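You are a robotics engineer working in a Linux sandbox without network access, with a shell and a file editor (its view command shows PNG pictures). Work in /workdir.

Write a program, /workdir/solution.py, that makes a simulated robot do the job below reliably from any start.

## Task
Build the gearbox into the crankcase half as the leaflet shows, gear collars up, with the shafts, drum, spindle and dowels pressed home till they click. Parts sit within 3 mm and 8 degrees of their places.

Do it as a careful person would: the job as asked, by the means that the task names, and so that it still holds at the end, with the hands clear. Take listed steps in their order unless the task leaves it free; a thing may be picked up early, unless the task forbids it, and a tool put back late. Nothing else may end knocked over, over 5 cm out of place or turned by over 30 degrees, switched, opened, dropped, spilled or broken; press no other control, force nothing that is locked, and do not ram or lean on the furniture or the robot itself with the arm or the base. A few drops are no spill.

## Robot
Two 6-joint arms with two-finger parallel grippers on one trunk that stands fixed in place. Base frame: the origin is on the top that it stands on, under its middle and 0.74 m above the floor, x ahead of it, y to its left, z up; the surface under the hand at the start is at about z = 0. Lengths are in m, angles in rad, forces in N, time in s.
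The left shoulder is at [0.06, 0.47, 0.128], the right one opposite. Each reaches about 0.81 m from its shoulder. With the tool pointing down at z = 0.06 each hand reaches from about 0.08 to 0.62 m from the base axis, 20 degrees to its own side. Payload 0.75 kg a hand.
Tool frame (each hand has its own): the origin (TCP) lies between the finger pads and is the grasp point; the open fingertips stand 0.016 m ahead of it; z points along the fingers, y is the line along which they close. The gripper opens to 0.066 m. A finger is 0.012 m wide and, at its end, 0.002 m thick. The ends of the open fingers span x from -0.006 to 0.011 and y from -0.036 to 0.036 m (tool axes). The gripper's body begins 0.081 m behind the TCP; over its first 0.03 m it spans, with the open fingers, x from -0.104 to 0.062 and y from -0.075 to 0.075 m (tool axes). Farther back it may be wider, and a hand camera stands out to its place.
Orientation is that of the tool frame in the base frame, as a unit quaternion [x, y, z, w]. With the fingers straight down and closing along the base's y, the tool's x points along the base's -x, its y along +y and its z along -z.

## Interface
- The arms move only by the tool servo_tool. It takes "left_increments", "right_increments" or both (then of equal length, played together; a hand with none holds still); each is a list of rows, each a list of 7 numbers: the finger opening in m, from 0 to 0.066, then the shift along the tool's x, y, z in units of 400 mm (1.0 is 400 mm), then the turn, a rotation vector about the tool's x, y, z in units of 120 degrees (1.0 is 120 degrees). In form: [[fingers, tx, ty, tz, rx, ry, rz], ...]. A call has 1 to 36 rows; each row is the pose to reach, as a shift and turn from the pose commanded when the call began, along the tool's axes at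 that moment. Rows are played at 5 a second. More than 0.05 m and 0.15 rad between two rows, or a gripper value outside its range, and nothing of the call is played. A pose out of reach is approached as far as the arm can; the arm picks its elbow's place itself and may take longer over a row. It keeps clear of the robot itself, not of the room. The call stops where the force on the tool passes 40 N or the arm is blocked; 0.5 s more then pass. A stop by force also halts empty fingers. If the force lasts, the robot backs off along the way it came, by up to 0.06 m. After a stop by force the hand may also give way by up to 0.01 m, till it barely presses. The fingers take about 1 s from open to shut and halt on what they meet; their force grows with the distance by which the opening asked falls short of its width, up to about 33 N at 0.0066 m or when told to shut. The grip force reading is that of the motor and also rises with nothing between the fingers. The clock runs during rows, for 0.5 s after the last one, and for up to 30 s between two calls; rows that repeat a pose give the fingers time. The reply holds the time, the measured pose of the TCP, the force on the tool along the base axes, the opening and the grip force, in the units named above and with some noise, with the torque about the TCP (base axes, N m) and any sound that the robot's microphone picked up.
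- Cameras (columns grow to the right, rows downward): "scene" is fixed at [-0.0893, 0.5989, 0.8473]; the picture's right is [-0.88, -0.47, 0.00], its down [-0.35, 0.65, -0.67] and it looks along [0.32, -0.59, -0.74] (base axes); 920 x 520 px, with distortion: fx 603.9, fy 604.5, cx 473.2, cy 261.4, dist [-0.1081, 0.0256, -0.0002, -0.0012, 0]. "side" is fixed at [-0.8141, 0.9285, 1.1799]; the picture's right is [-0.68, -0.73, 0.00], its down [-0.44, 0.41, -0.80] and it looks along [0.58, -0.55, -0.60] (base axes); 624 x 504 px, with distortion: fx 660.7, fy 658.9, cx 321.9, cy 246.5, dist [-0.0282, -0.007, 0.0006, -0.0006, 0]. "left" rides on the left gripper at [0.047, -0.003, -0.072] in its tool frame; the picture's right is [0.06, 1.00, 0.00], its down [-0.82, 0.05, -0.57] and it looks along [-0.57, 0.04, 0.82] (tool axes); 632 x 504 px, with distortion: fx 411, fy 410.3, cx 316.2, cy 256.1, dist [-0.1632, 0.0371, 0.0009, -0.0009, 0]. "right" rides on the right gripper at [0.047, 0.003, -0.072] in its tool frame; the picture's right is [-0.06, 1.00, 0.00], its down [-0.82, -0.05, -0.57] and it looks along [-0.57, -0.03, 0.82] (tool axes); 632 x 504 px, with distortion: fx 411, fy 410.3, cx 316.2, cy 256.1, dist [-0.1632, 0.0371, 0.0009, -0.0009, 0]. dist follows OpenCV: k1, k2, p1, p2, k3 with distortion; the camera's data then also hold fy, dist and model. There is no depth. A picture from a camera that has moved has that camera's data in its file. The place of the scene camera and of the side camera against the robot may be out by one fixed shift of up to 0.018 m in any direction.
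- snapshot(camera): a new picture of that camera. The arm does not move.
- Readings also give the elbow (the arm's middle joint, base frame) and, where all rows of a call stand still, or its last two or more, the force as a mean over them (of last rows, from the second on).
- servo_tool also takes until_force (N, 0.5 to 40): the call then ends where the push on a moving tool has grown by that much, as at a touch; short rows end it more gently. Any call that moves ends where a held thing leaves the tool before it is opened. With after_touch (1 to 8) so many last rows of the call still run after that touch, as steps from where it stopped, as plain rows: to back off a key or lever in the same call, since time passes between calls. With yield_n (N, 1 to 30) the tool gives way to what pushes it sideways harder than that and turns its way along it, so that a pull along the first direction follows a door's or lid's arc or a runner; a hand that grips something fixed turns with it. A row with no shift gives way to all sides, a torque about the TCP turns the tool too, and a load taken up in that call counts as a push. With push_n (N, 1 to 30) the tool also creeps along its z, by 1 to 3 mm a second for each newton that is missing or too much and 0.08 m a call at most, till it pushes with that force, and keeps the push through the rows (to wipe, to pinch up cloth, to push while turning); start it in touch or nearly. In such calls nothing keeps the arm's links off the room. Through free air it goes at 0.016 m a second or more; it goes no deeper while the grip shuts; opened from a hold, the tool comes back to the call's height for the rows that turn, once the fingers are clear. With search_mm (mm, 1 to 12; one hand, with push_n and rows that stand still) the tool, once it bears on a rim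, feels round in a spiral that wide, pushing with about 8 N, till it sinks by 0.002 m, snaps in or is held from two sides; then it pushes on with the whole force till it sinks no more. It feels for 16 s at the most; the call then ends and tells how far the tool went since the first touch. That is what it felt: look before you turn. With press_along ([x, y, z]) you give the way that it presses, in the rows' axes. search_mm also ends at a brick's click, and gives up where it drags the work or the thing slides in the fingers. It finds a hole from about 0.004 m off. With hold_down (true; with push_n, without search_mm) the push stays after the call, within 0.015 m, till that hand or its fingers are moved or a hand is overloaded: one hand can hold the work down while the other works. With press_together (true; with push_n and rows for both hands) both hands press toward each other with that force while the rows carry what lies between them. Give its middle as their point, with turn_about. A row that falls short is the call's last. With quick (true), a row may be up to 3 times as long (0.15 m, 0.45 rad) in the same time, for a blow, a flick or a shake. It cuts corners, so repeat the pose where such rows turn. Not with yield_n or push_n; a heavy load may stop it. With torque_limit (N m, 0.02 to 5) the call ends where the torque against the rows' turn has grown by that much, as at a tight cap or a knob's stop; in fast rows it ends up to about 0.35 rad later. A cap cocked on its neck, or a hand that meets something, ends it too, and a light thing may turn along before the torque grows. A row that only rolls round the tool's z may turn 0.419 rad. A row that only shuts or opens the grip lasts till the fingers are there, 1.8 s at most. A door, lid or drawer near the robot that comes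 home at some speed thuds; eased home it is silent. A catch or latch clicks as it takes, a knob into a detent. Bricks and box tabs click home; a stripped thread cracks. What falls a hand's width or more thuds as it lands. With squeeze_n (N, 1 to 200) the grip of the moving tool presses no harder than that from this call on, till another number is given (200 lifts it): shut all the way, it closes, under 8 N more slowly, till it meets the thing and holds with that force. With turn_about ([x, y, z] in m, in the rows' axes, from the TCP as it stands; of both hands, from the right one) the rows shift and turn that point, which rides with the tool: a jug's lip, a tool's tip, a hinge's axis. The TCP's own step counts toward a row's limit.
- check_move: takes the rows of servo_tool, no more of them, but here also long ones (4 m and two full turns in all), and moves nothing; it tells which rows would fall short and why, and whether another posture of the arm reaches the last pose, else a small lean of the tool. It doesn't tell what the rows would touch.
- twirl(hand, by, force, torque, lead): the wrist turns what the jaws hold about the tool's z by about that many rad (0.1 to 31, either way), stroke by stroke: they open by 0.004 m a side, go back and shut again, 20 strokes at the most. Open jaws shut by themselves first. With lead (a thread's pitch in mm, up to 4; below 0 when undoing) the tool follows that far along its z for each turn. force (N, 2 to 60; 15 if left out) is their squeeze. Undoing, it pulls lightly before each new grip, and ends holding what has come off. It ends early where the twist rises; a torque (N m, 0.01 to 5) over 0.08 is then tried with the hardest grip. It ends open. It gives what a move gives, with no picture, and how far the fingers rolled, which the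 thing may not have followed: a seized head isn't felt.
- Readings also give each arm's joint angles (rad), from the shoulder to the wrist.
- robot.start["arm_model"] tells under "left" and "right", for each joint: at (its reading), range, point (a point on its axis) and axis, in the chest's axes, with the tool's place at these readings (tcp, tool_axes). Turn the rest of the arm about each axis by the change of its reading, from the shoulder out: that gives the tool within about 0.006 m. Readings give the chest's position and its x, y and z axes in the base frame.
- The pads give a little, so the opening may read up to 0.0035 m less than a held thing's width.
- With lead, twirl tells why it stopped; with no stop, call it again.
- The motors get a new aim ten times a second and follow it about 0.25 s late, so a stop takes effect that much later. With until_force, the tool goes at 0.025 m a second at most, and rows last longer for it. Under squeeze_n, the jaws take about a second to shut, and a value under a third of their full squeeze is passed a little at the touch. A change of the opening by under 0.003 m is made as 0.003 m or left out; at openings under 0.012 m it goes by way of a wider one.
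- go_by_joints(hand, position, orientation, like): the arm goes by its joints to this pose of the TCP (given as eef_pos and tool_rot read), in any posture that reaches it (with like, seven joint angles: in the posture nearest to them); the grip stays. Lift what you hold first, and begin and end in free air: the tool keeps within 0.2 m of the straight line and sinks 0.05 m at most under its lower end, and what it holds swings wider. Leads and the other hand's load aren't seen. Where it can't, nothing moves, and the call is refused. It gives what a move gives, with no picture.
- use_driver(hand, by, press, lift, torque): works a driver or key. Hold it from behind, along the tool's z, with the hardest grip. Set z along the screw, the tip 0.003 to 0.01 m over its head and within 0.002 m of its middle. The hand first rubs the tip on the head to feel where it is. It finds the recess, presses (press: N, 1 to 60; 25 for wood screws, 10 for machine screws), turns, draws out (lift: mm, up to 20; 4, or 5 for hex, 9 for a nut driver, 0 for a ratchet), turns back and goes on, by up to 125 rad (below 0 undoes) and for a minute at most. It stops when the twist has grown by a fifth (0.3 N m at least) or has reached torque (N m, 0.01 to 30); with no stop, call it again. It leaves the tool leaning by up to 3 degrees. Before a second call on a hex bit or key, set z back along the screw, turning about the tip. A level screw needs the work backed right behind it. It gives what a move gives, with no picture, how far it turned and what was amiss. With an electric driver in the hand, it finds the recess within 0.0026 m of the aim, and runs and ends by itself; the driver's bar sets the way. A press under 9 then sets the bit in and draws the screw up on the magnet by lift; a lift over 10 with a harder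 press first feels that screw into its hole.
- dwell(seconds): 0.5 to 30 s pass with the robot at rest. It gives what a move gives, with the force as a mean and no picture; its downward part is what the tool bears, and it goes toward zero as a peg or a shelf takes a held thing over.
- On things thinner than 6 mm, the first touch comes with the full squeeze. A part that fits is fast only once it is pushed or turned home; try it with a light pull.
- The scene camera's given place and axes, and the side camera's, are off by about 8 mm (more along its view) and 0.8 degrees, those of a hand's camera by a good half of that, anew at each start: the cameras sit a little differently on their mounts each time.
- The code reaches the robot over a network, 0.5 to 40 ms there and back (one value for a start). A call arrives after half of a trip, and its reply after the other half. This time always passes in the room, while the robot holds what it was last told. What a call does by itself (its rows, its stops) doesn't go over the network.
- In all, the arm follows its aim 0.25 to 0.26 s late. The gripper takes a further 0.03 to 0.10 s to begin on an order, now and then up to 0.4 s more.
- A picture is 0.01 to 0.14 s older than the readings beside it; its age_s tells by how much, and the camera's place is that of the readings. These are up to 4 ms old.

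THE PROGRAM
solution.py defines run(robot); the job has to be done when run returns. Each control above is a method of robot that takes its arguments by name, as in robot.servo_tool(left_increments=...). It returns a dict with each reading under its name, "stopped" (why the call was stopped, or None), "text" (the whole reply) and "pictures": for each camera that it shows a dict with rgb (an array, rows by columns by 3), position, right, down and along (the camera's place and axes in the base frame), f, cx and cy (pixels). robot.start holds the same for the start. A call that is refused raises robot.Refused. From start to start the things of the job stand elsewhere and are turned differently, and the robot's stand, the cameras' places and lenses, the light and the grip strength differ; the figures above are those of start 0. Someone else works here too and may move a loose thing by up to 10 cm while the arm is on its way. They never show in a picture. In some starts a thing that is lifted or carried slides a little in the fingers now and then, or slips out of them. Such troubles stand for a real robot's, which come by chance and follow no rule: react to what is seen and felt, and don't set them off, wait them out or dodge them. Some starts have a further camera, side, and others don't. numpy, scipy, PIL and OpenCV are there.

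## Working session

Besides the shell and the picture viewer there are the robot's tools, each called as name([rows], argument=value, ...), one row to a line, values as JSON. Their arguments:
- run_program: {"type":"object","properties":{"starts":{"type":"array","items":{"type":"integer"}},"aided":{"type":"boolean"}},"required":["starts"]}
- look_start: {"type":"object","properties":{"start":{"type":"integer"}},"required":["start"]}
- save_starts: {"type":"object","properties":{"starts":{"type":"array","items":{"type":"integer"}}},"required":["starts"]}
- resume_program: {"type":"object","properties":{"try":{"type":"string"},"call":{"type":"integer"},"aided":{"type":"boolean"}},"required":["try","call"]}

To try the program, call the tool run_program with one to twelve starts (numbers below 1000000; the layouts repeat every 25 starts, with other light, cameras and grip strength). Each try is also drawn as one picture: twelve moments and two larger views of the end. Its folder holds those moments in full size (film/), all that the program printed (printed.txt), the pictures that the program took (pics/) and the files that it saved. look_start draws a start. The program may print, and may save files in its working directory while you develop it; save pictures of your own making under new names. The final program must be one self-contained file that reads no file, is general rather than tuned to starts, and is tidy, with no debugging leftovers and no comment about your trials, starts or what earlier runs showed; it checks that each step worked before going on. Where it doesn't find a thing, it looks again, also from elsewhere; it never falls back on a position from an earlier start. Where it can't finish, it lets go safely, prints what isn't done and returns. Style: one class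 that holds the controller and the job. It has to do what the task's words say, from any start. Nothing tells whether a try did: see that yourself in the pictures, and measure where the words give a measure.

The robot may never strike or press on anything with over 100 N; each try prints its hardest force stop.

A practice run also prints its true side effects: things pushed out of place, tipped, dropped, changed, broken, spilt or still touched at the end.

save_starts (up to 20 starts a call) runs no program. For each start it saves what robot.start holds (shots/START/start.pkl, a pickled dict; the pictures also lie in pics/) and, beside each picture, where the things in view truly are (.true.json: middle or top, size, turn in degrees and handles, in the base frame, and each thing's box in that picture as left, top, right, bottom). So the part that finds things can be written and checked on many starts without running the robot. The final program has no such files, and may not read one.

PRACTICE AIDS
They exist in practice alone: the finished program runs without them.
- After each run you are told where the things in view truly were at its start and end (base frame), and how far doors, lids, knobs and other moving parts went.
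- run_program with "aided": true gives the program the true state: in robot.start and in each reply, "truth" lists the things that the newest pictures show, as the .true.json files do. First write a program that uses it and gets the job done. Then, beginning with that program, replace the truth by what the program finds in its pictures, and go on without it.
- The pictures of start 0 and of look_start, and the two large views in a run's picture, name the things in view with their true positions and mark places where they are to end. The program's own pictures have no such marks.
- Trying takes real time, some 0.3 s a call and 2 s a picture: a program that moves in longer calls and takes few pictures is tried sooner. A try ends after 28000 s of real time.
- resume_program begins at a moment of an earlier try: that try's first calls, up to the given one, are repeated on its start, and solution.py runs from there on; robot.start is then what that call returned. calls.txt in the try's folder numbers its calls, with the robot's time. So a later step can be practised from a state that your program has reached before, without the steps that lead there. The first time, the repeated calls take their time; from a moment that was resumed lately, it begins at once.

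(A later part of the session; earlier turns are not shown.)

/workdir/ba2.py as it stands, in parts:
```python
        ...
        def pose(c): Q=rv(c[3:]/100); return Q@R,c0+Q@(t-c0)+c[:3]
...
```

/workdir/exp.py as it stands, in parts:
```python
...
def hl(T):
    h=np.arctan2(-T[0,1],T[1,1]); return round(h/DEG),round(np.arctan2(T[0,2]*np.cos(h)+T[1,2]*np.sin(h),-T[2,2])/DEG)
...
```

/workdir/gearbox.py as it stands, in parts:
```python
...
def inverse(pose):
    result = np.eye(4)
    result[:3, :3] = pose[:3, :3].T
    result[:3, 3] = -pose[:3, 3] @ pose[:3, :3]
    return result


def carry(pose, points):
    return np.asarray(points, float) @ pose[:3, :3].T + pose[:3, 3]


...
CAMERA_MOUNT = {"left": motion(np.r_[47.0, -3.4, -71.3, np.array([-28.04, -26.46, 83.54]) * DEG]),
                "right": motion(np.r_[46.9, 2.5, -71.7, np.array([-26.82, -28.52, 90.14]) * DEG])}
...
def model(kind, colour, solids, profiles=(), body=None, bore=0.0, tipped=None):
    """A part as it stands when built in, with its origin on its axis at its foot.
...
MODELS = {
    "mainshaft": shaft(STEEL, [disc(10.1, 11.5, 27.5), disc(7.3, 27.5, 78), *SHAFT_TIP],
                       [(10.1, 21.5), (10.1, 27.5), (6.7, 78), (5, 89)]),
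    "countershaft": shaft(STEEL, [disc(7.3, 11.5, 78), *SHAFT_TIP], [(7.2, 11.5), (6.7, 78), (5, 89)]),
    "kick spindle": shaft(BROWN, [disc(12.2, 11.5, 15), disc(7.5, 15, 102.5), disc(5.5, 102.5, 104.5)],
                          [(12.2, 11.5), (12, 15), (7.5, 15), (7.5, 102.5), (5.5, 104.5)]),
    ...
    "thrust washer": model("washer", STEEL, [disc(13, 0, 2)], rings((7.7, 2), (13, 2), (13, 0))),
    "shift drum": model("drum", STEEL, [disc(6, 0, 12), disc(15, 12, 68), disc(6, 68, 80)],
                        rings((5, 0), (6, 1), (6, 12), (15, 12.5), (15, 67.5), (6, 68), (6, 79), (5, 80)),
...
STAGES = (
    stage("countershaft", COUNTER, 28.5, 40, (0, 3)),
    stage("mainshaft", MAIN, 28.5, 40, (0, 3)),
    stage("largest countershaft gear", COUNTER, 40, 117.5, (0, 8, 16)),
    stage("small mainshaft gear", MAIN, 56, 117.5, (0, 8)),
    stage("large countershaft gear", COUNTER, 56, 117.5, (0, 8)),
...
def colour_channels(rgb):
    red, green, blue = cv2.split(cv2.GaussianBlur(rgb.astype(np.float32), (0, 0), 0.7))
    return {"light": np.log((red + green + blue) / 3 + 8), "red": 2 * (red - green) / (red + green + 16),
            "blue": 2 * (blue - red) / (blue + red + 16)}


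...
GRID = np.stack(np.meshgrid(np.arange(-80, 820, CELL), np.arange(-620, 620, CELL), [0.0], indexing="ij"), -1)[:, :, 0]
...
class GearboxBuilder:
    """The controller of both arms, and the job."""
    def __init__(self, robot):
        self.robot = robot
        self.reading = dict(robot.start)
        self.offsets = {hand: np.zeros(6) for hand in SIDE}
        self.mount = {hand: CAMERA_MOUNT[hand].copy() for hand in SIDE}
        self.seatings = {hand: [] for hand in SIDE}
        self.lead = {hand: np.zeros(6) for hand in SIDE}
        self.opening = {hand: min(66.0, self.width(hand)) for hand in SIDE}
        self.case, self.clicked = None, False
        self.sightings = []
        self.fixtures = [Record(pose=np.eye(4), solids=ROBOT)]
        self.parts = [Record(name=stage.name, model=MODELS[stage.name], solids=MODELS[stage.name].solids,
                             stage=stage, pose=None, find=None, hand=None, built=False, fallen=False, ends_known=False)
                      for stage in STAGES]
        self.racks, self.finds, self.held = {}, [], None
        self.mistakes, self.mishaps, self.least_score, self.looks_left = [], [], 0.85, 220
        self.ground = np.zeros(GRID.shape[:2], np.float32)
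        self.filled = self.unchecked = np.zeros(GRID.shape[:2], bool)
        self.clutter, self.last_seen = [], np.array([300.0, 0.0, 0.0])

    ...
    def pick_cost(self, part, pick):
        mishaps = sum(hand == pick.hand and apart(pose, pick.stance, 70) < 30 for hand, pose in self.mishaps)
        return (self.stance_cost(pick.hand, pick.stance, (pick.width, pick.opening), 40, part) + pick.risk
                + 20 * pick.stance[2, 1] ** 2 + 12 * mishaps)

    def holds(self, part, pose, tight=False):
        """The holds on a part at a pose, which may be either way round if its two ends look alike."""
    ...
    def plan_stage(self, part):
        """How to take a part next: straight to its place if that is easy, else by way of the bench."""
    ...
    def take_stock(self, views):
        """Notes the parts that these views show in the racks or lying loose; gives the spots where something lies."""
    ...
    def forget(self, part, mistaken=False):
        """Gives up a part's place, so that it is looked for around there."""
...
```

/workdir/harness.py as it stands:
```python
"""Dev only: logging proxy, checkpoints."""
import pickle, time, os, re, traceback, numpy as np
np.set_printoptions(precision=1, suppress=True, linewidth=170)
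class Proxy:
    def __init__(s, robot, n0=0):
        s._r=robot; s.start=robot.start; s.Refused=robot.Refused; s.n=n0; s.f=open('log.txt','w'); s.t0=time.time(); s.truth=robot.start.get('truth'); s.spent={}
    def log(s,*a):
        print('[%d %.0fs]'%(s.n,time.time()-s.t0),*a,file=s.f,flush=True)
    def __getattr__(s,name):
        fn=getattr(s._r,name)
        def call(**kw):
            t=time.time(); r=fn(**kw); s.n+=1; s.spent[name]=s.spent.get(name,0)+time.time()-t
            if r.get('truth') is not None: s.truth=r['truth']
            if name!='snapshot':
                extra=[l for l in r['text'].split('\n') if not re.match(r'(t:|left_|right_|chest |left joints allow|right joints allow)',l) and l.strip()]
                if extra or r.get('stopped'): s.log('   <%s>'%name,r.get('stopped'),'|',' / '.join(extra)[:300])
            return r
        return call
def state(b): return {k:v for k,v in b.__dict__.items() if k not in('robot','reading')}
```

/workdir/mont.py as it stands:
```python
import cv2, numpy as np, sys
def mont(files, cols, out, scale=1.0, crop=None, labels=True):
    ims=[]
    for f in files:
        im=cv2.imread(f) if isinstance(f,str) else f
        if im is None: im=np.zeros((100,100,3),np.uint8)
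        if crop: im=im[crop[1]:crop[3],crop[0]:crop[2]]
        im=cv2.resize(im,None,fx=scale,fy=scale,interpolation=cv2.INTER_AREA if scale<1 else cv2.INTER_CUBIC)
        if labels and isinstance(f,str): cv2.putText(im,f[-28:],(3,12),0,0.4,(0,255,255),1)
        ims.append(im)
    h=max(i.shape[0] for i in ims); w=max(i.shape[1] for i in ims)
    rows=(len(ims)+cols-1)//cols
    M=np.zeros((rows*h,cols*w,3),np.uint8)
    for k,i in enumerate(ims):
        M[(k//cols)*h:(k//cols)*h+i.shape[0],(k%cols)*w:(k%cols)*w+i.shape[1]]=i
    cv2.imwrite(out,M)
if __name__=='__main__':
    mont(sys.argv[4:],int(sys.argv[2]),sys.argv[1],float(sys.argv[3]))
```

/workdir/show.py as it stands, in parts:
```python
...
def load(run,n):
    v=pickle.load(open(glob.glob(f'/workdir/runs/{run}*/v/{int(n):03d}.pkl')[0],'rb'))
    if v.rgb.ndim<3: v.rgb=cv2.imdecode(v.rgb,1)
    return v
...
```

View /workdir/tmp/m.png

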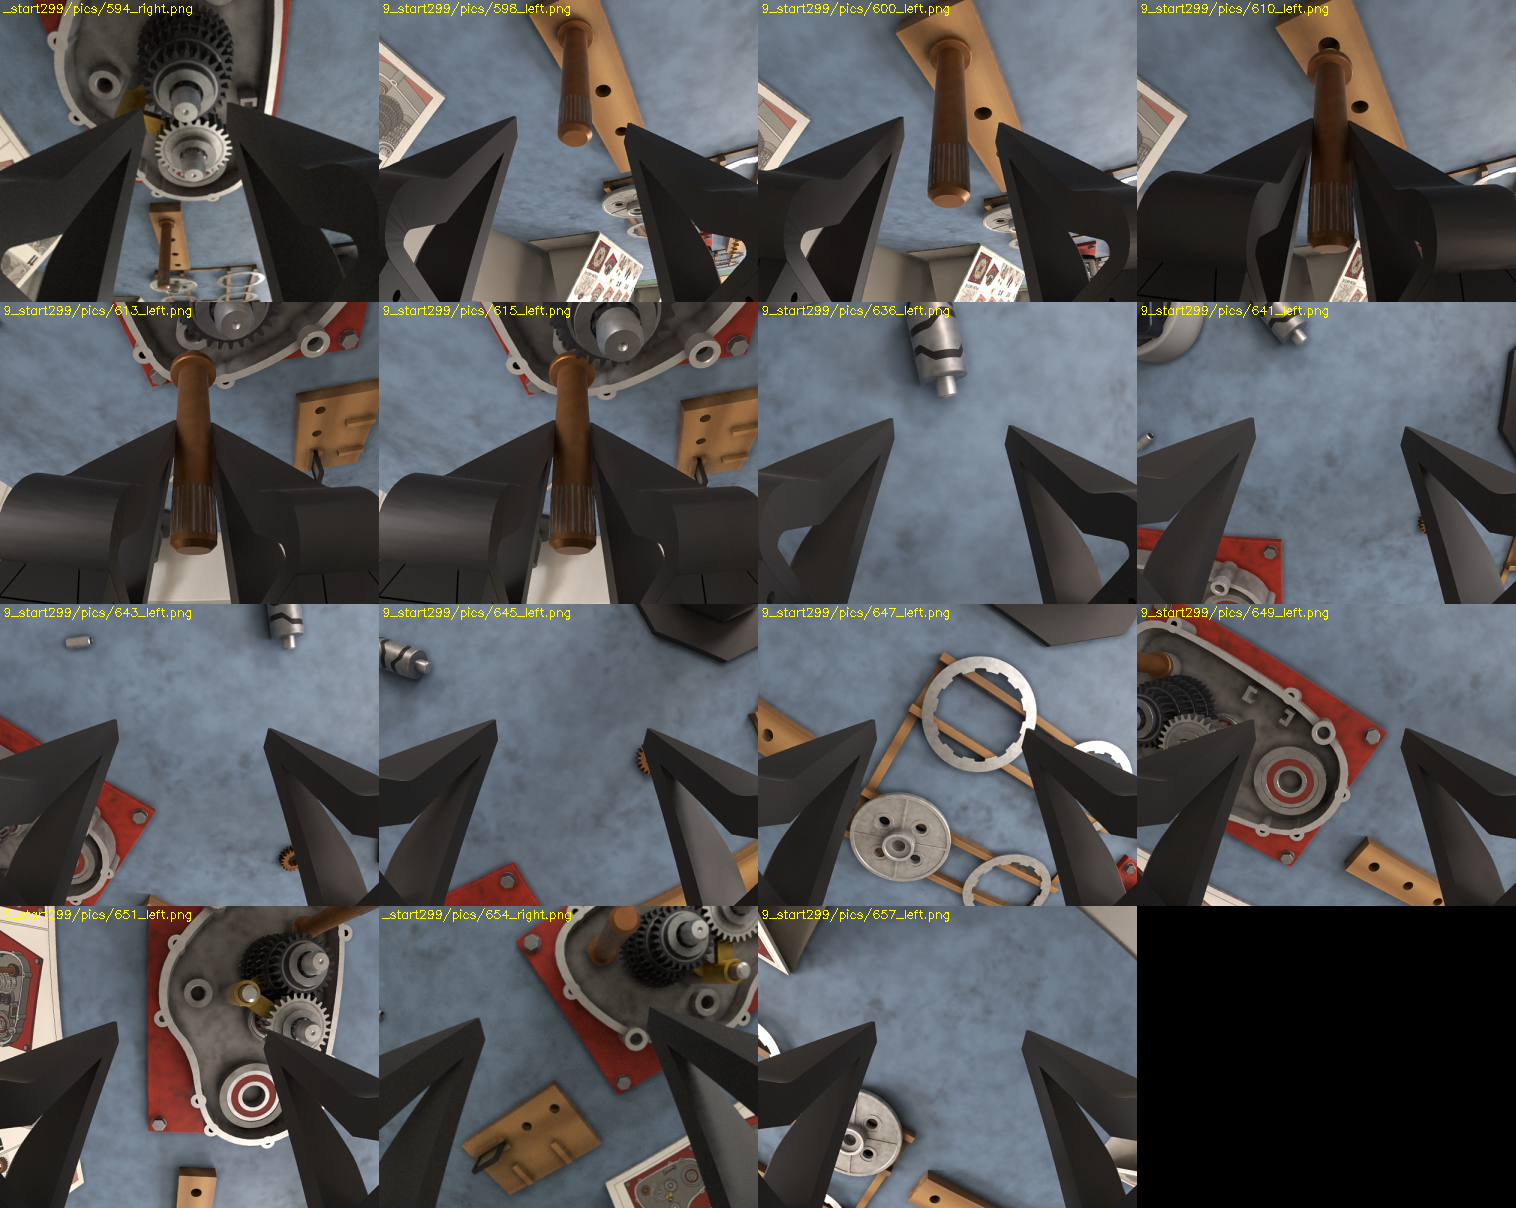

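```bash
cd /workdir; grep -n "WORK_AREA" gearbox.py; grep -n "def take_stock" -A52 gearbox.py; grep -n "def look_at" -A32 gearbox.py; grep -n "def survey" -A28 gearbox.py
```

```text
557:WORK_AREA = (abs(GRID[..., 0] - 370) < 370) & (abs(GRID[..., 1]) < 540)
1290:        free = WORK_AREA & (relief([*self.fixtures, *self.racks.values(), *parts, *self.clutter]) == 0)
1609:        peaks = (density == cv2.dilate(density, np.ones((11, 11)))) & dense & clear & WORK_AREA
1634:        self.filled, self.unchecked = shares[BENCH:].any(0) & (shares[BENCH] < 0.35) & WORK_AREA, WORK_AREA
1658:            self.unchecked, self.mistakes = WORK_AREA, self.mistakes[-1:]
1671:        self.unchecked = self.unchecked | (cells_near(self.last_seen, 130) & WORK_AREA)
1591:    def take_stock(self, views):
1592-        """Notes the parts that these views show in the racks or lying loose; gives the spots where something lies."""
1593-        lost = {part.name for part in self.parts if part.pose is None and part.fallen}
1594-        for index, rack in self.racks.items():
1595-            for name, score, pose in self.slot_fits(views, RACKS[index], rack.pose, lost):
1596-                self.note({name: (score, pose)})
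1597-        shares, on_rack = chart(views, 3.5 + self.ground), widened(self.ground > PLATE_TOP + 4, 5)
1598-        seen = shares[BENCH:].any(0)
1599-        clear = ~widened(~seen, 14)
1600-        bare = shares[BENCH] + shares[RED] * self.on_plate(GRID, 3) + shares[BROWN] * on_rack
1601-        self.filled, self.unchecked = self.filled & (bare < 0.5), self.unchecked & ~clear
1602-        self.finds = [find for find in self.finds
1603-                      if find.centre[2] > 20 or bare[cells_near(find.centre, 12)].mean() < 0.9]
1604-        self.share_out()
1605-        housing = Record(pose=self.case, solids=CASE[1:])
1606-        fixed = widened(relief([*self.fixtures[:1], housing, *self.fixtures[2:]]) > 0, 5)
1607-        density = cv2.GaussianBlur(np.float32((1 - bare) * (seen & ~fixed)), (0, 0), 3)
1608-        dense = density > (0.16 if lost else 0.27)
1609-        peaks = (density == cv2.dilate(density, np.ones((11, 11)))) & dense & clear & WORK_AREA
1610-        loose = [part for part in self.parts if not part.built
1611-                 and (part.name in lost or part.pose is None or part.pose[2, 2] < 0.7 or part.pose[2, 3] < 3)]
1612-        spots = []
1613-        for spot in GRID[peaks][np.argsort(-density[peaks])]:
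1614-            names = {part.name for part in loose if part.fallen or not on_rack[cells_of(spot)]}
1615-            if names and all(np.linalg.norm(spot - other) > 16 for other in spots):
1616-                spots.append(spot)
1617-                self.note(self.identify(views, spot, sorted(names)))
1618-        self.share_out()
1619-        return spots
1620-
1621-    def survey(self, views):
1622-        """Maps the bench from the views given and from a round of views taken from above all that may stand on it."""
1623-        self.fixtures += [Record(pose=np.eye(4), solids=[block((100, 0), (700, 0), 900, 0, 115)]),
1624-                          Record(pose=self.case @ shift(170, 0) @ turn(Y * 25 * DEG),
1625-                                 solids=[block((0, 0), (250, 0), 500, 0, 320)])]
1626-        views = views + [view for view in (self.look_at((x, y, 0)) for x, y in SURVEY) if view]
1627-        del self.fixtures[1:]
1628-        self.map_bench(views)
1629-
1630-    def map_bench(self, views):
1631-        shares = chart(views, 3.5 + PLATE_TOP * self.on_plate(GRID))
1632-        self.find_surroundings(shares)
1633-        self.find_racks(views)
1634-        self.filled, self.unchecked = shares[BENCH:].any(0) & (shares[BENCH] < 0.35) & WORK_AREA, WORK_AREA
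1635-        for spot in self.take_stock(views):
1636-            if all(np.linalg.norm((find.centre - spot)[:2]) > 30 for find in self.finds):
1637-                self.unchecked = self.unchecked | cells_near(spot, 25)
1638-
1639-    def search(self, missing, near):
1640-        """Looks over the unchecked places, those near a point first, and then anew over the whole bench."""
1641-        views = []
1642-        for distance, self.least_score in ((250, 0.85), (290, 0.78), (220, 0.7)):
1643-            while missing() and self.looks_left:
1415:    def look_at(self, place, distance=310, slant=0):
1416-        """A picture of a place, from as near to this slant from overhead as a hand gets with ease."""
1417-        options = []
1418-        for hand in SIDE:
1419-            now = self.joints(hand)
1420-            for heading in np.arange(0, 360, 30) * DEG:
1421-                for lean in np.array([-45, -32, -20, -8, 5, 18]):
1422-                    pose = self.viewpoint(hand, place, distance, pointing_down(heading, lean * DEG))
1423-                    cost = ((lean + 20 - slant) / 11.5) ** 2 + 0.4 * abs(self.joints_for(hand, pose) - now).sum()
1424-                    options.append((cost + 0.01 * place[1] * SIDE[hand], hand, pose))
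1425-        best = np.inf, None, None
1426-        for cost, hand, pose in sorted(options, key=first):
1427-            if cost < best[0]:
1428-                best = min(best, (cost + self.stance_cost(hand, pose, (66,), 0), hand, pose), key=first)
1429-        if best[1] is None:
1430-            return None
1431-        _, hand, pose = best
1432-        self.make_way(hand)
1433-        self.opening[hand] = 66
1434-        self.travel(hand, pose)
1435-        return self.look(hand)
1436-
1437-    def on_plate(self, points, margin=0.0):
1438-        local = carry(inverse(self.case), points)[..., :2]
1439-        return ((local > PLATE[0] - margin) & (local < PLATE[2] + margin)).all(-1)
1440-
1441-    def in_case(self, shape, pose):
1442-        return distances(CASE[1:], carry(inverse(self.case) @ pose, shape.middle) * [1, 1, 0] + Z * 10) < 2
1443-
1444-    def find_surroundings(self, shares):
1445-        """Adds the case, the leaflet behind it and the walls at the bench's end to the fixtures."""
1446-        bench = carry(inverse(self.case), GRID[shares[BENCH] > 0.6])
1447-        back, right = np.percentile(bench[:, 0], 99.9), np.percentile(bench[:, 1], 0.1)
1621:    def survey(self, views):
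1622-        """Maps the bench from the views given and from a round of views taken from above all that may stand on it."""
1623-        self.fixtures += [Record(pose=np.eye(4), solids=[block((100, 0), (700, 0), 900, 0, 115)]),
1624-                          Record(pose=self.case @ shift(170, 0) @ turn(Y * 25 * DEG),
1625-                                 solids=[block((0, 0), (250, 0), 500, 0, 320)])]
1626-        views = views + [view for view in (self.look_at((x, y, 0)) for x, y in SURVEY) if view]
1627-        del self.fixtures[1:]
1628-        self.map_bench(views)
1629-
1630-    def map_bench(self, views):
1631-        shares = chart(views, 3.5 + PLATE_TOP * self.on_plate(GRID))
1632-        self.find_surroundings(shares)
1633-        self.find_racks(views)
1634-        self.filled, self.unchecked = shares[BENCH:].any(0) & (shares[BENCH] < 0.35) & WORK_AREA, WORK_AREA
1635-        for spot in self.take_stock(views):
1636-            if all(np.linalg.norm((find.centre - spot)[:2]) > 30 for find in self.finds):
1637-                self.unchecked = self.unchecked | cells_near(spot, 25)
1638-
1639-    def search(self, missing, near):
1640-        """Looks over the unchecked places, those near a point first, and then anew over the whole bench."""
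1641-        views = []
1642-        for distance, self.least_score in ((250, 0.85), (290, 0.78), (220, 0.7)):
1643-            while missing() and self.looks_left:
1644-                self.unchecked = self.unchecked & (relief(self.fixtures[:1] + self.fixtures[2:]) == 0)
1645-                interest = cv2.GaussianBlur(np.float32(self.unchecked), (0, 0), 14)
1646-                interest *= self.unchecked / (1 + (np.linalg.norm(GRID - near, axis=-1) / 200) ** 2)
1647-                if interest.max() < 0.004:
1648-                    break
1649-                place = GRID[np.unravel_index(interest.argmax(), interest.shape)]
```

```bash
cd /workdir; python mont.py tmp/m.png 6 0.4 $(ls runs/069_start299/pics/*.png | awk -F/ '{split($NF,a,"_"); if (a[1]>=657) print}' | head -42); grep -n "def pick(" -A50 gearbox.py
```

```text
1731:    def pick(self, part, plan):
1732-        """Takes a part and lifts it clear; tells whether it is in the fingers."""
1733-        hand, pads, guided = plan.hand, Z * 10, self.in_case(part.model, part.pose)
1734-        stance, lined_up = inverse(part.pose) @ plan.stance, inverse(part.pose) @ plan.pose
1735-        self.make_way(hand)
1736-        self.opening[hand] = plan.opening if guided else max(plan.opening, 50)
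1737-        self.mishaps.append((hand, plan.stance))
1738-        if not self.travel(hand, shift(z=42) @ plan.stance):
1739-            return False
1740-        view = self.look(hand)
1741-        if guided:
1742-            part.pose = shift(*self.drift(view, part.pose[:3, 3])) @ part.pose
1743-        moved = self.refit_resting(view, part, 1.0 if guided else 3.5)
1744-        if moved < np.inf or guided:
1745-            self.opening[hand] = min(self.opening[hand], plan.opening + 14)
1746-            self.glide(hand, shift(z=17) @ part.pose @ stance)
1747-            moved = self.refit_resting(self.look(hand), part, 1.0 if guided else 1.5)
1748-        self.set_fingers(hand, plan.opening)
1749-        aim = carry(part.pose @ stance, pads) - Z * plan.sink
1750-        if (moved < 4 or guided) and self.close_in(hand, pads, aim, 0.7, 1.2):
1751-            self.set_fingers(hand, 0)
1752-        if not -4 < self.width(hand) - plan.width < 2:
1753-            doubtful = moved == np.inf or not (guided or self.fell_short())
1754-            self.set_fingers(hand, plan.opening)
1755-            self.glide(hand, shift(z=40) @ self.tool(hand))
1756-            if doubtful:
1757-                self.forget(part, mistaken=True)
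1758-            return False
1759-        self.mishaps.pop()
1760-        self.filled = self.filled & ~widened(relief([part]) > 0, 22)
1761-        part.pose = part.pose @ lined_up
1762-        x, _, z = carry(inverse(part.pose @ plan.grip) @ self.tool(hand), pads) - pads
1763-        part.grip = part.first_grip = plan.grip @ shift(x, 0, z)
1764-        part.hand, part.width, part.clarity = hand, self.width(hand), 0.7
1765-        self.held, self.finds = part, [find for find in self.finds if find is not part.find]
1766-        self.glide(hand, shift(z=25) @ self.tool(hand), 6)
1767-        self.refit_held(self.look(hand), part)
1768-        return True
1769-
1770-    def let_go(self, part, pose):
1771-        """Opens the fingers on a part that is to end at this pose, and draws them off it."""
1772-        hand = part.hand
1773-        self.set_fingers(hand, min(66, part.width + 8))
1774-        part.pose, self.held = pose, None
1775-        self.glide(hand, shift(z=22) @ self.tool(hand))
1776-
1777-    def rise(self, hand, height):
1778-        """Raises the fingertips to a height, if they are below it."""
1779-        lowest = carry(self.tool(hand), hand_skin(self.width(hand)))[:, 2].min()
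1780-        if lowest < height - 2:
1781-            self.glide(hand, within_reach(hand, shift(z=height - lowest) @ self.tool(hand)), 16)
```

View /workdir/tmp/m.png

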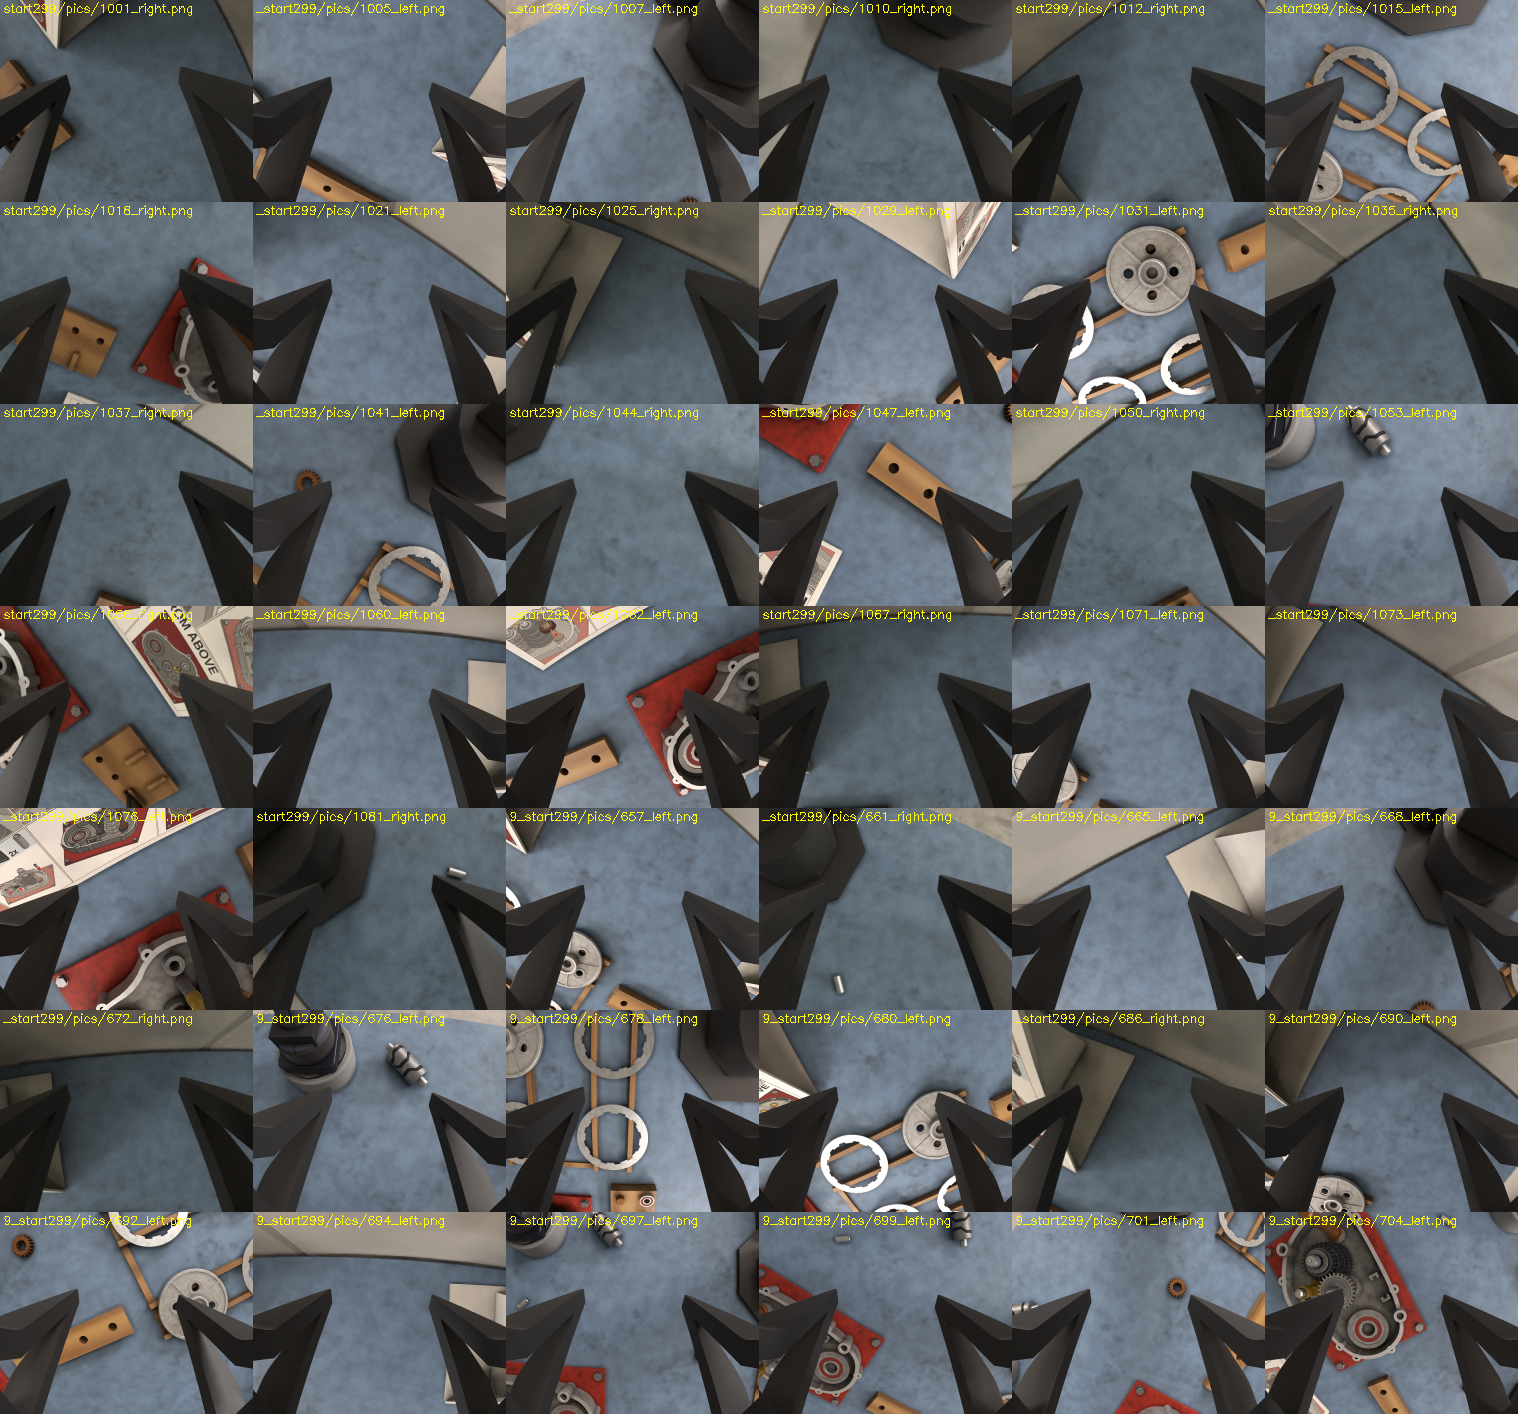

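```bash
cd /workdir; grep -n "def look(" -A22 gearbox.py; grep -n "def note" -A22 gearbox.py; grep -n "def identify" -A30 gearbox.py; cat runs/069_start299/pics/676_left.json | head -c 900; ls runs/*_start{24,49,74,99,124,149,224,249,274}/ck*.pkl 2>/dev/null | head -30; grep -n "def " show.py exp.py | head -30
```

```text
919:    def look(self, hand):
920-        """A picture from a hand's camera. Its given place tells the joints' angles, once its given mount is known."""
921-        picture, given = self.listen(self.robot.snapshot(camera=hand))["pictures"][hand], np.eye(4)
922-        u, _, vt = np.linalg.svd(np.c_[picture["right"], picture["down"], picture["along"]])
923-        given[:3, :3], given[:3, 3] = u @ vt, 1000 * np.asarray(picture["position"])
924-        nominal = arm_chain(hand, self.joints(hand))[0] @ CAMERA_MOUNT[hand]
925-        self.seatings[hand].append(twist_of(inverse(nominal) @ given))
926-        joints = arm_joints(hand, given @ inverse(CAMERA_MOUNT[hand] @ motion(np.median(self.seatings[hand], axis=0))))
927-        tool = self.true_tool(hand, joints)
928-        return Record(hand=hand, joints=joints, tool=tool, camera=tool @ self.mount[hand], rgb=picture["rgb"],
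929-                      width=self.width(hand), channels=colour_channels(picture["rgb"]),
930-                      focal=np.array([picture["f"], picture["fy"]]), distortion=np.asarray(picture["dist"], float),
931-                      centre=np.array([picture["cx"], picture["cy"]]) - 0.5)
932-
933-    # ------------------------------------------------------------ moving
934-
935-    def command(self, hand):
936-        """The joint angles that the motors aim at."""
937-        joints = self.joints(hand)
938-        return joints - sag_and_play(hand, joints)[0] + self.lead[hand]
939-
940-    def servo(self, hand, twists):
941-        """Plays one row for each of these moves from the commanded pose, with the opening last asked for."""
1549:    def note(self, readings):
1550-        """Keeps what may lie at a place, unless it is doubtful or something surer is noted there."""
1551-        for name, centre in self.mistakes:
1552-            if name in readings and np.linalg.norm(carry(readings[name][1], MODELS[name].middle) - centre) < 12:
1553-                readings[name] = readings[name][0] - 0.45, readings[name][1]
1554-        readings = {name: reading for name, reading in readings.items() if reading[0] > self.least_score}
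1555-        if not readings:
1556-            return None
1557-        name, (score, pose) = max(readings.items(), key=lambda item: item[1][0])
1558-        find = Record(readings=readings, score=score, centre=carry(pose, MODELS[name].middle),
1559-                      reach=min(np.ptp(MODELS[name].skin, axis=0)[:2].max(), 30))
1560-        rivals = [other for other in self.finds
1561-                  if np.linalg.norm(other.centre - find.centre) < (other.reach + find.reach) / 2.3]
1562-        if all(other.score < score for other in rivals):
1563-            self.finds = [other for other in self.finds if not any(other is rival for rival in rivals)] + [find]
1564-        return find
1565-
1566-    def remember(self, part, pose):
1567-        """Notes where a part is known to be."""
1568-        self.finds = [find for find in self.finds if find is not part.find]
1569-        self.filled = self.filled & ~cells_near(carry(pose, part.model.middle), 20)
1570-        part.find, part.built = self.note({part.name: (9.0, pose)}), False
1571-        self.share_out()
1525:    def identify(self, views, spot, names):
1526-        """What may lie near a spot: for the likeliest of the parts named, a score and a pose."""
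1527-        views = best_views(views, spot, 36, 3)
1528-        floor, guesses, readings = shift(*spot[:2], np.median(self.ground[cells_near(spot, 8)])), [], {}
1529-        colours = tints_at(views[0], floor[:3, 3] + GRID[:16, :16] - GRID[8, 8])
1530-        fallen = {part.name for part in self.parts if part.fallen and not part.built}
1531-        for name in names:
1532-            shape = MODELS[name]
1533-            if np.mean(colours == shape.colour) > (0.04 if name in fallen else 0.08):
1534-                matches = sorted((match_silhouette(views[0], shape, floor @ pose, 45 if shape.kind == "shaft" else 20)
1535-                                  for pose in resting_poses(shape, name in fallen)), key=first)
1536-                best_of_each_way = {pose[2, 2] > 0.7: pose for fit, pose in matches if fit > 0.25}
1537-                guesses.append((matches[-1][0], best_of_each_way.values(), name))
1538-        for _, poses, name in sorted(guesses, key=lambda guess: -guess[0])[:3]:
1539-            shape = MODELS[name]
1540-            ways = [way for pose in poses for way in look_alikes(shape, pose, name in fallen)]
1541-            fits = [fit for fit in (self.examine(views, shape, way) for way in ways) if fit.plausible]
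1542-            if fits:
1543-                merits = {"gear": lambda fit: fit.found - 0.1 * (fit.pose[2, 2] < -0.7),
1544-                          "strainer": lambda fit: fit.found + 0.05 * fit.pose[2, 2]}
1545-                best = max(fits, key=merits.get(shape.kind, lambda fit: fit.score))
1546-                readings[name] = best.score, best.pose
1547-        return readings
1548-
1549-    def note(self, readings):
1550-        """Keeps what may lie at a place, unless it is doubtful or something surer is noted there."""
1551-        for name, centre in self.mistakes:
1552-            if name in readings and np.linalg.norm(carry(readings[name][1], MODELS[name].middle) - centre) < 12:
1553-                readings[name] = readings[name][0] - 0.45, readings[name][1]
1554-        readings = {name: reading for name, reading in readings.items() if reading[0] > self.least_score}
1555-        if not readings:
{"position": [0.1057, 0.0809, 0.2115], "right": [-0.0316, 0.9988, 0.0374], "down": [0.9929, 0.0358, -0.1137], "along": [-0.1149, 0.0335, -0.9928], "f": 411.0, "cx": 316.2, "cy": 256.1, "fy": 410.3, "dist": [-0.1632, 0.0371, 0.0009, -0.0009, 0], "model": "radial", "age_s": 0.019}runs/052_start124/ck00.pkl
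runs/052_start124/ck01.pkl
runs/052_start124/ck02.pkl
runs/052_start124/ck03.pkl
runs/052_start124/ck04.pkl
runs/052_start124/ck05.pkl
runs/052_start124/ck06.pkl
runs/052_start124/ck07.pkl
runs/052_start124/ck08.pkl
runs/052_start124/ck09.pkl
runs/052_start124/ck10.pkl
runs/052_start124/ck11.pkl
runs/052_start124/ck12.pkl
runs/052_start124/ck13.pkl
runs/052_start124/ck14.pkl
runs/052_start124/ck15.pkl
runs/052_start124/ck16.pkl
runs/052_start124/ck17.pkl
runs/052_start124/ck18.pkl
show.py:5:def load(run,n):
show.py:9:def bright(v): return (255*(v.rgb[...,::-1]/255.)**.75).astype(np.uint8).copy()
show.py:10:def overlay(v,shape,poses,size=320,scale=1.5,text=''):
show.py:18:def prep(v): v.channels=colour_channels(v.rgb); return v
exp.py:4:def hl(T):
exp.py:7:def _f(*a,**k):
exp.py:12:    def log(s,*a): s.robot.log(*a)
exp.py:13:    def keep(s,view,tag,part,before,after,extra=''):
exp.py:22:    def refit_resting(s,v,p,*a):
exp.py:24:    def refit_held(s,v,p):
exp.py:26:    def find_on_post(s,v,p):
exp.py:28:    def touch_down(s,h,pt,place):
exp.py:30:    def lean_on(s,h,pt,f):
exp.py:34:    def lower(s,h,pt,bottom,f):
exp.py:36:    def send(s,h,poses,way,hold=1,touching=False):
exp.py:41:    def recover(s):
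exp.py:43:    def forget(s,p,**k):
exp.py:45:    def build_in(s,part):
exp.py:47:    def pick(s,part,plan):
exp.py:57:    def drop_now(s,part,why):
exp.py:59:    def hover(s,part,pose):
exp.py:62:    def drift(s,v,p):
exp.py:64:    def plan_stage(s,part):
exp.py:67:    def look_at(s,place,*a):
exp.py:74:    def map_bench(s,views):
exp.py:76:    def close_in(s,h,pt,place,*a,**k):
exp.py:80:    def set_fingers(s,h,o):
exp.py:82:def checkpoint(b,k):
exp.py:84:def boot(robot,cls,ck=None):
exp.py:91:def main(robot,ck=None,stages=None,cls=Exp):
```

```bash
cd /workdir; cat > tmp/t90.py <<'E'
from show import *
from exp import hl
import gearbox as g, json, time
np.set_printoptions(precision=1, suppress=True)
def view(n):
    p=json.load(open(f'runs/069_start299/pics/{n}_left.json')); rgb=cv2.imread(f'runs/069_start299/pics/{n}_left.png')[...,::-1].copy()
    given=np.eye(4); u,_,vt=np.linalg.svd(np.c_[p['right'],p['down'],p['along']]); given[:3,:3],given[:3,3]=u@vt,1000*np.array(p['position'])
    return Record(hand='left',tool=given@inverse(CAMERA_MOUNT['left']),camera=given,rgb=rgb,width=66.,channels=colour_channels(rgb),focal=np.array([p['f'],p['fy']]),distortion=np.array(p['dist'],float),centre=np.array([p['cx'],p['cy']])-.5)
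for wide in (0,1):
    k=[s.name for s in STAGES].index('shift drum')
    _, n0, st = pickle.load(open(f'runs/052_start124/ck{k:02d}.pkl', 'rb'))
    b = GearboxBuilder.__new__(GearboxBuilder); b.__dict__.update(st)
    for p in b.parts: p.model = MODELS[p.name]; p.solids = p.model.solids; p.__dict__.setdefault('ends_known',False); p.__dict__.setdefault('fallen',False)
    part=b.parts[k]; b.forget(part,True)
    if wide: g.WORK_AREA=(abs(GRID[...,0]-345)<395)&(abs(GRID[...,1])<540)
    print(wide,b.take_stock([view(676)]), None if part.pose is None else (carry(part.pose,part.model.middle),part.pose[:3,2]*100,part.find.score))
    if part.pose is not None:
        t=time.time(); pl=b.plan_stage(part); print(pl.cost, getattr(pl,'hand',None), hl(pl.stance) if pl.cost<np.inf else None, getattr(pl,'width',None), time.time()-t)
        pk=b.holds(part,part.pose); print(len(pk), sorted(round(b.pick_cost(part,p),1) for p in pk)[:5])
E
timeout 250 python -m tmp.t90
```

```text
Looking for the shift drum again.
0 [array([  4., 116.,   0.])] (array([ 18.6, 116.4,  14.9]), array([71.4, 70.1, -0. ]), np.float64(0.8657336369404819))
19.82848187685049 left (44, -38) 30 13.792497873306274
92 [np.float64(8.5), np.float64(12.5), np.float64(49.8), np.float64(inf), np.float64(inf)]
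Looking for the shift drum again.
1 [array([  4., 116.,   0.]), array([-34., -66.,   0.])] (array([ 18.6, 116.4,  14.9]), array([71.4, 70.1, -0. ]), np.float64(0.8657336369404819))
19.82848187685049 left (44, -38) 30 13.938263177871704
92 [np.float64(8.5), np.float64(12.5), np.float64(49.8), np.float64(inf), np.float64(inf)]
```

```bash
cd /workdir; cmp solution.py runs/069_start302/solution.py && cmp solution.py runs/068_start294/solution.py && echo same as tested; grep -nE "open\(|pickle|imwrite|truth|\.load|trial|start [0-9]|debug|TODO" solution.py; grep -n "^class \|^import\|^from" solution.py; grep -n "#" solution.py | grep -v -- "-----" | head; grep -n "def secure" -A42 solution.py
python mont.py tmp/m.png 4 0.6 $(ls runs/068_start298/pics/*.png | awk -F/ '{split($NF,a,"_"); print a[1]+0, $0}' | sort -n | tail -12 | cut -d' ' -f2)
```

```text
same as tested
524:    trials = np.random.default_rng(0).normal(size=(2500, len(freedom)))
525:    scores, expected = -0.004 * (trials ** 2).sum(1), 0
530:        spots = (pixels[some] + np.einsum("nak,tk->tna", slopes[some], trials)).round().astype(int)
536:        starts.append(trials[scores.argmax()])
537:        remoteness = np.linalg.norm((trials - starts[-1]) @ (freedom * [1, 1, 1, 15, 15, 15]), axis=1)
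5:from contextlib import suppress
6:from itertools import product
7:from operator import itemgetter
8:from types import SimpleNamespace as Record
10:import cv2
11:import numpy as np
12:from scipy.ndimage import map_coordinates
13:from scipy.optimize import least_squares, linear_sum_assignment
14:from scipy.spatial import KDTree
864:class GearboxBuilder:
320:# What shows at a washer's place while the washer isn't there.
353:# For each kind of part: the depth at which it is surely in, and the forces that feel it in.
758:# Round edges in the case: centre, radius, the picture's channel that shows it, and the sign of the step outward.
771:# The hand's roll and lean, and the camera's distance, for each view of the case.
1942:    def secure(self, part, view, felt_in):
1943-        """Makes sure that a part which has left the fingers at its place is home, or else notes where it is."""
1944-        seat, pressed, seen = part.pose, part.model.kind in PRESSED, view and self.find_on_post(view, part)
1945-        self.rise(part.hand, 145)
1946-        if seen is None and not (felt_in and pressed):
1947-            view = self.look_at(seat[:3, 3], 200, 35)
1948-            seen = view and self.find_on_post(view, part)
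1949-        if seen is None and felt_in and (pressed or part.drop < max(part.stage.drops) + 2.5):
1950-            seen = seat
1951-        if seen is not None and pressed:
1952-            touched = self.clicked or self.press_home(part)
1953-            part.built = self.clicked
1954-            seen = (end_for_end(part.model, seat) if part.model.kind == "dowel" else seat) if touched else None
1955-        elif seen is not None:
1956-            part.built = seen[2, 3] < seat[2, 3] + 2.5
1957-        if not part.built and seen is None:
1958-            self.forget(part)
1959-        elif not part.built:
1960-            part.ends_known = True
1961-            self.remember(part, seen)
1962-
1963-    def deliver(self, part, goal):
1964-        """Brings the held part to its goal in the case."""
1965-        hand, seat = part.hand, self.insert(part, goal)
1966-        if seat is None:
1967-            self.mishaps.append((hand, part.pose @ part.grip))
1968-            self.put_back(part)
1969-            return
1970-        self.let_go(part, seat)
1971-        part.built = self.clicked and part.model.kind in PRESSED
1972-        if not part.built:
1973-            self.secure(part, None if part.model.kind == "fork" else self.look(hand), felt_in=True)
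1974-        self.rise(hand, 145)
1975-
1976-    def recover(self):
1977-        """Sees where a part that has slipped from the fingers is, or where to look for it."""
1978-        part, self.held = self.held, None
1979-        hand, tool, seat = part.hand, self.tool(part.hand), self.case @ part.stage.seat
1980-        part.pose, part.fallen = tool @ inverse(part.grip), True
1981-        self.rise(hand, 145)
1982-        if np.linalg.norm((part.pose - seat)[:2, 3]) < 20:
1983-            part.pose, part.drop = seat, (part.stage.entry - seat[2, 3]) * (part.model.kind not in PRESSED)
1984-            self.secure(part, None, felt_in=False)
```

View /workdir/tmp/m.png

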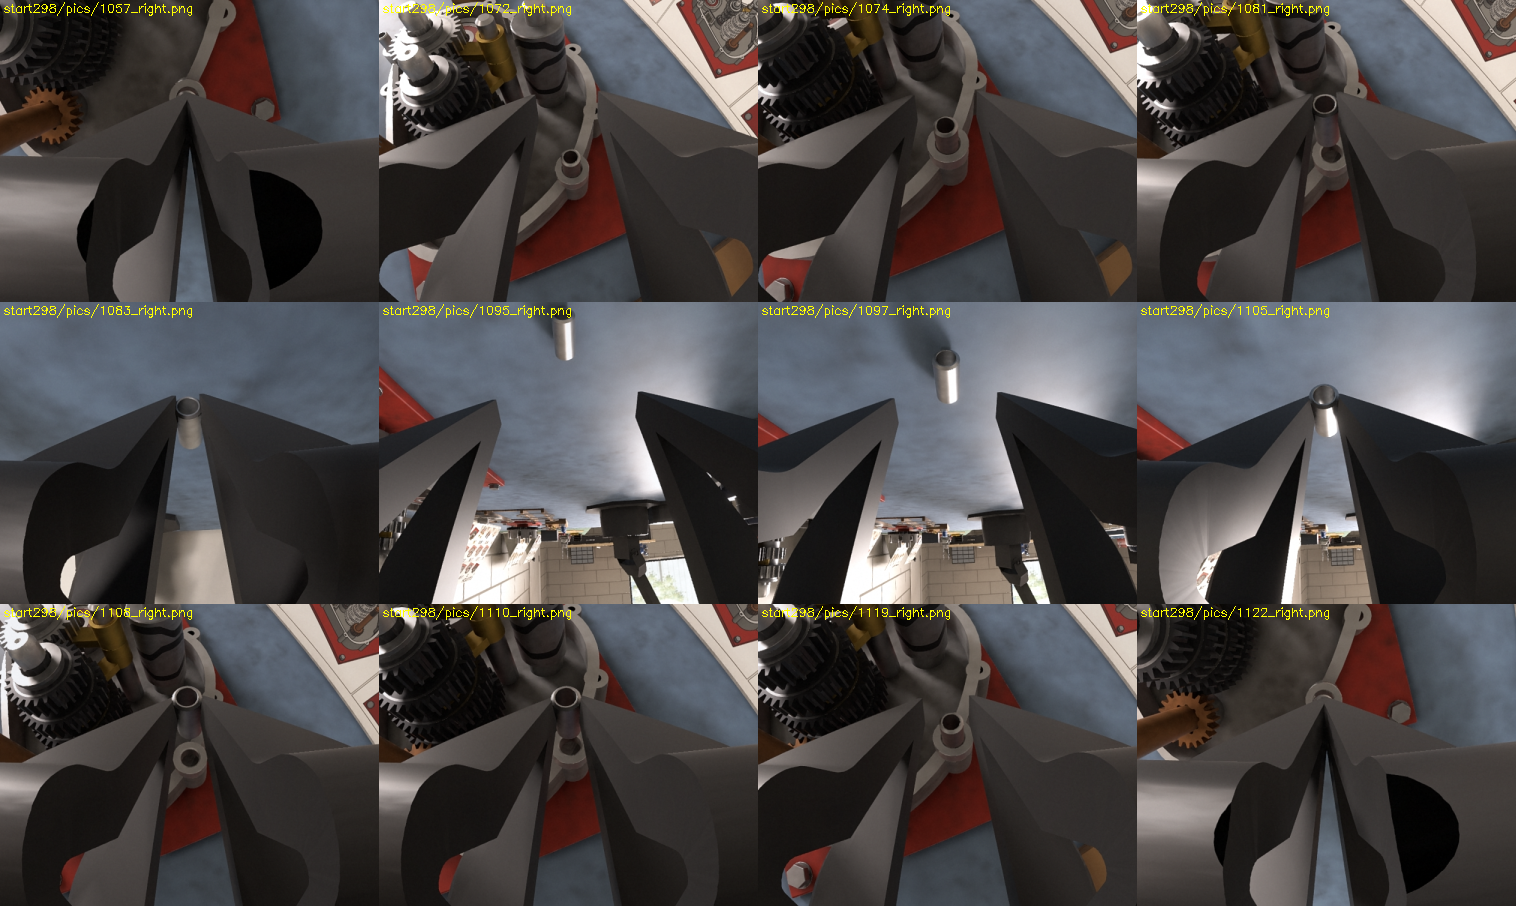

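View /workdir/runs/068_start298/film.png

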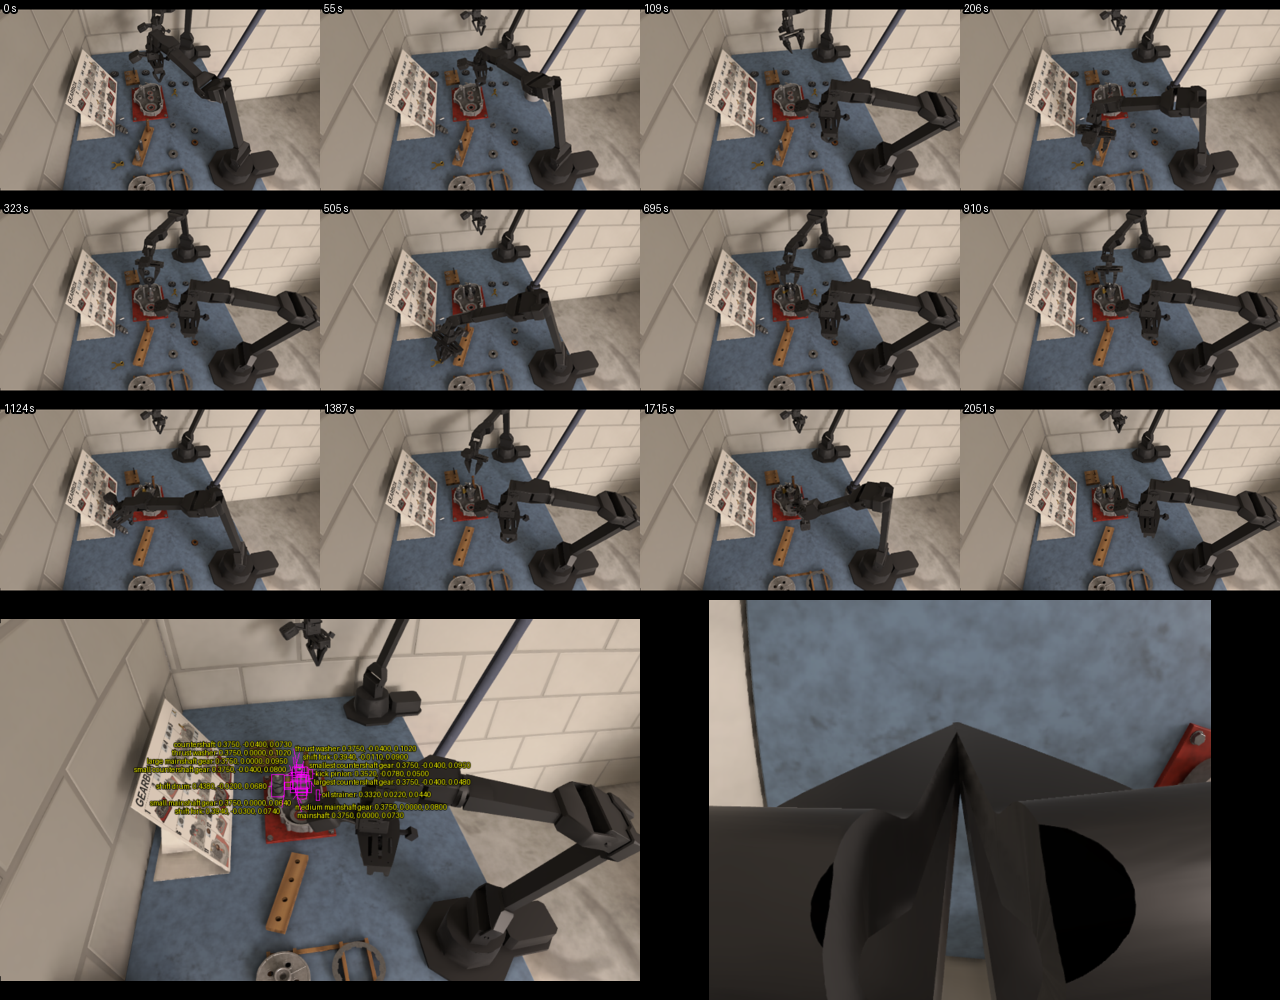

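```bash
cd /workdir; python mont.py tmp/m.png 4 0.55 $(ls runs/068_start298/pics/*.png | awk -F/ '{split($NF,a,"_"); print a[1]+0, $0}' | sort -n | tail -27 | head -12 | cut -d' ' -f2); grep -c slipped runs/06[89]_*/printed.txt
```

```text
runs/068_start294/printed.txt:0
runs/068_start295/printed.txt:0
runs/068_start296/printed.txt:1
runs/068_start297/printed.txt:0
runs/068_start298/printed.txt:2
runs/068_start314/printed.txt:0
runs/069_start299/printed.txt:0
runs/069_start300/printed.txt:0
runs/069_start301/printed.txt:0
runs/069_start302/printed.txt:1
```

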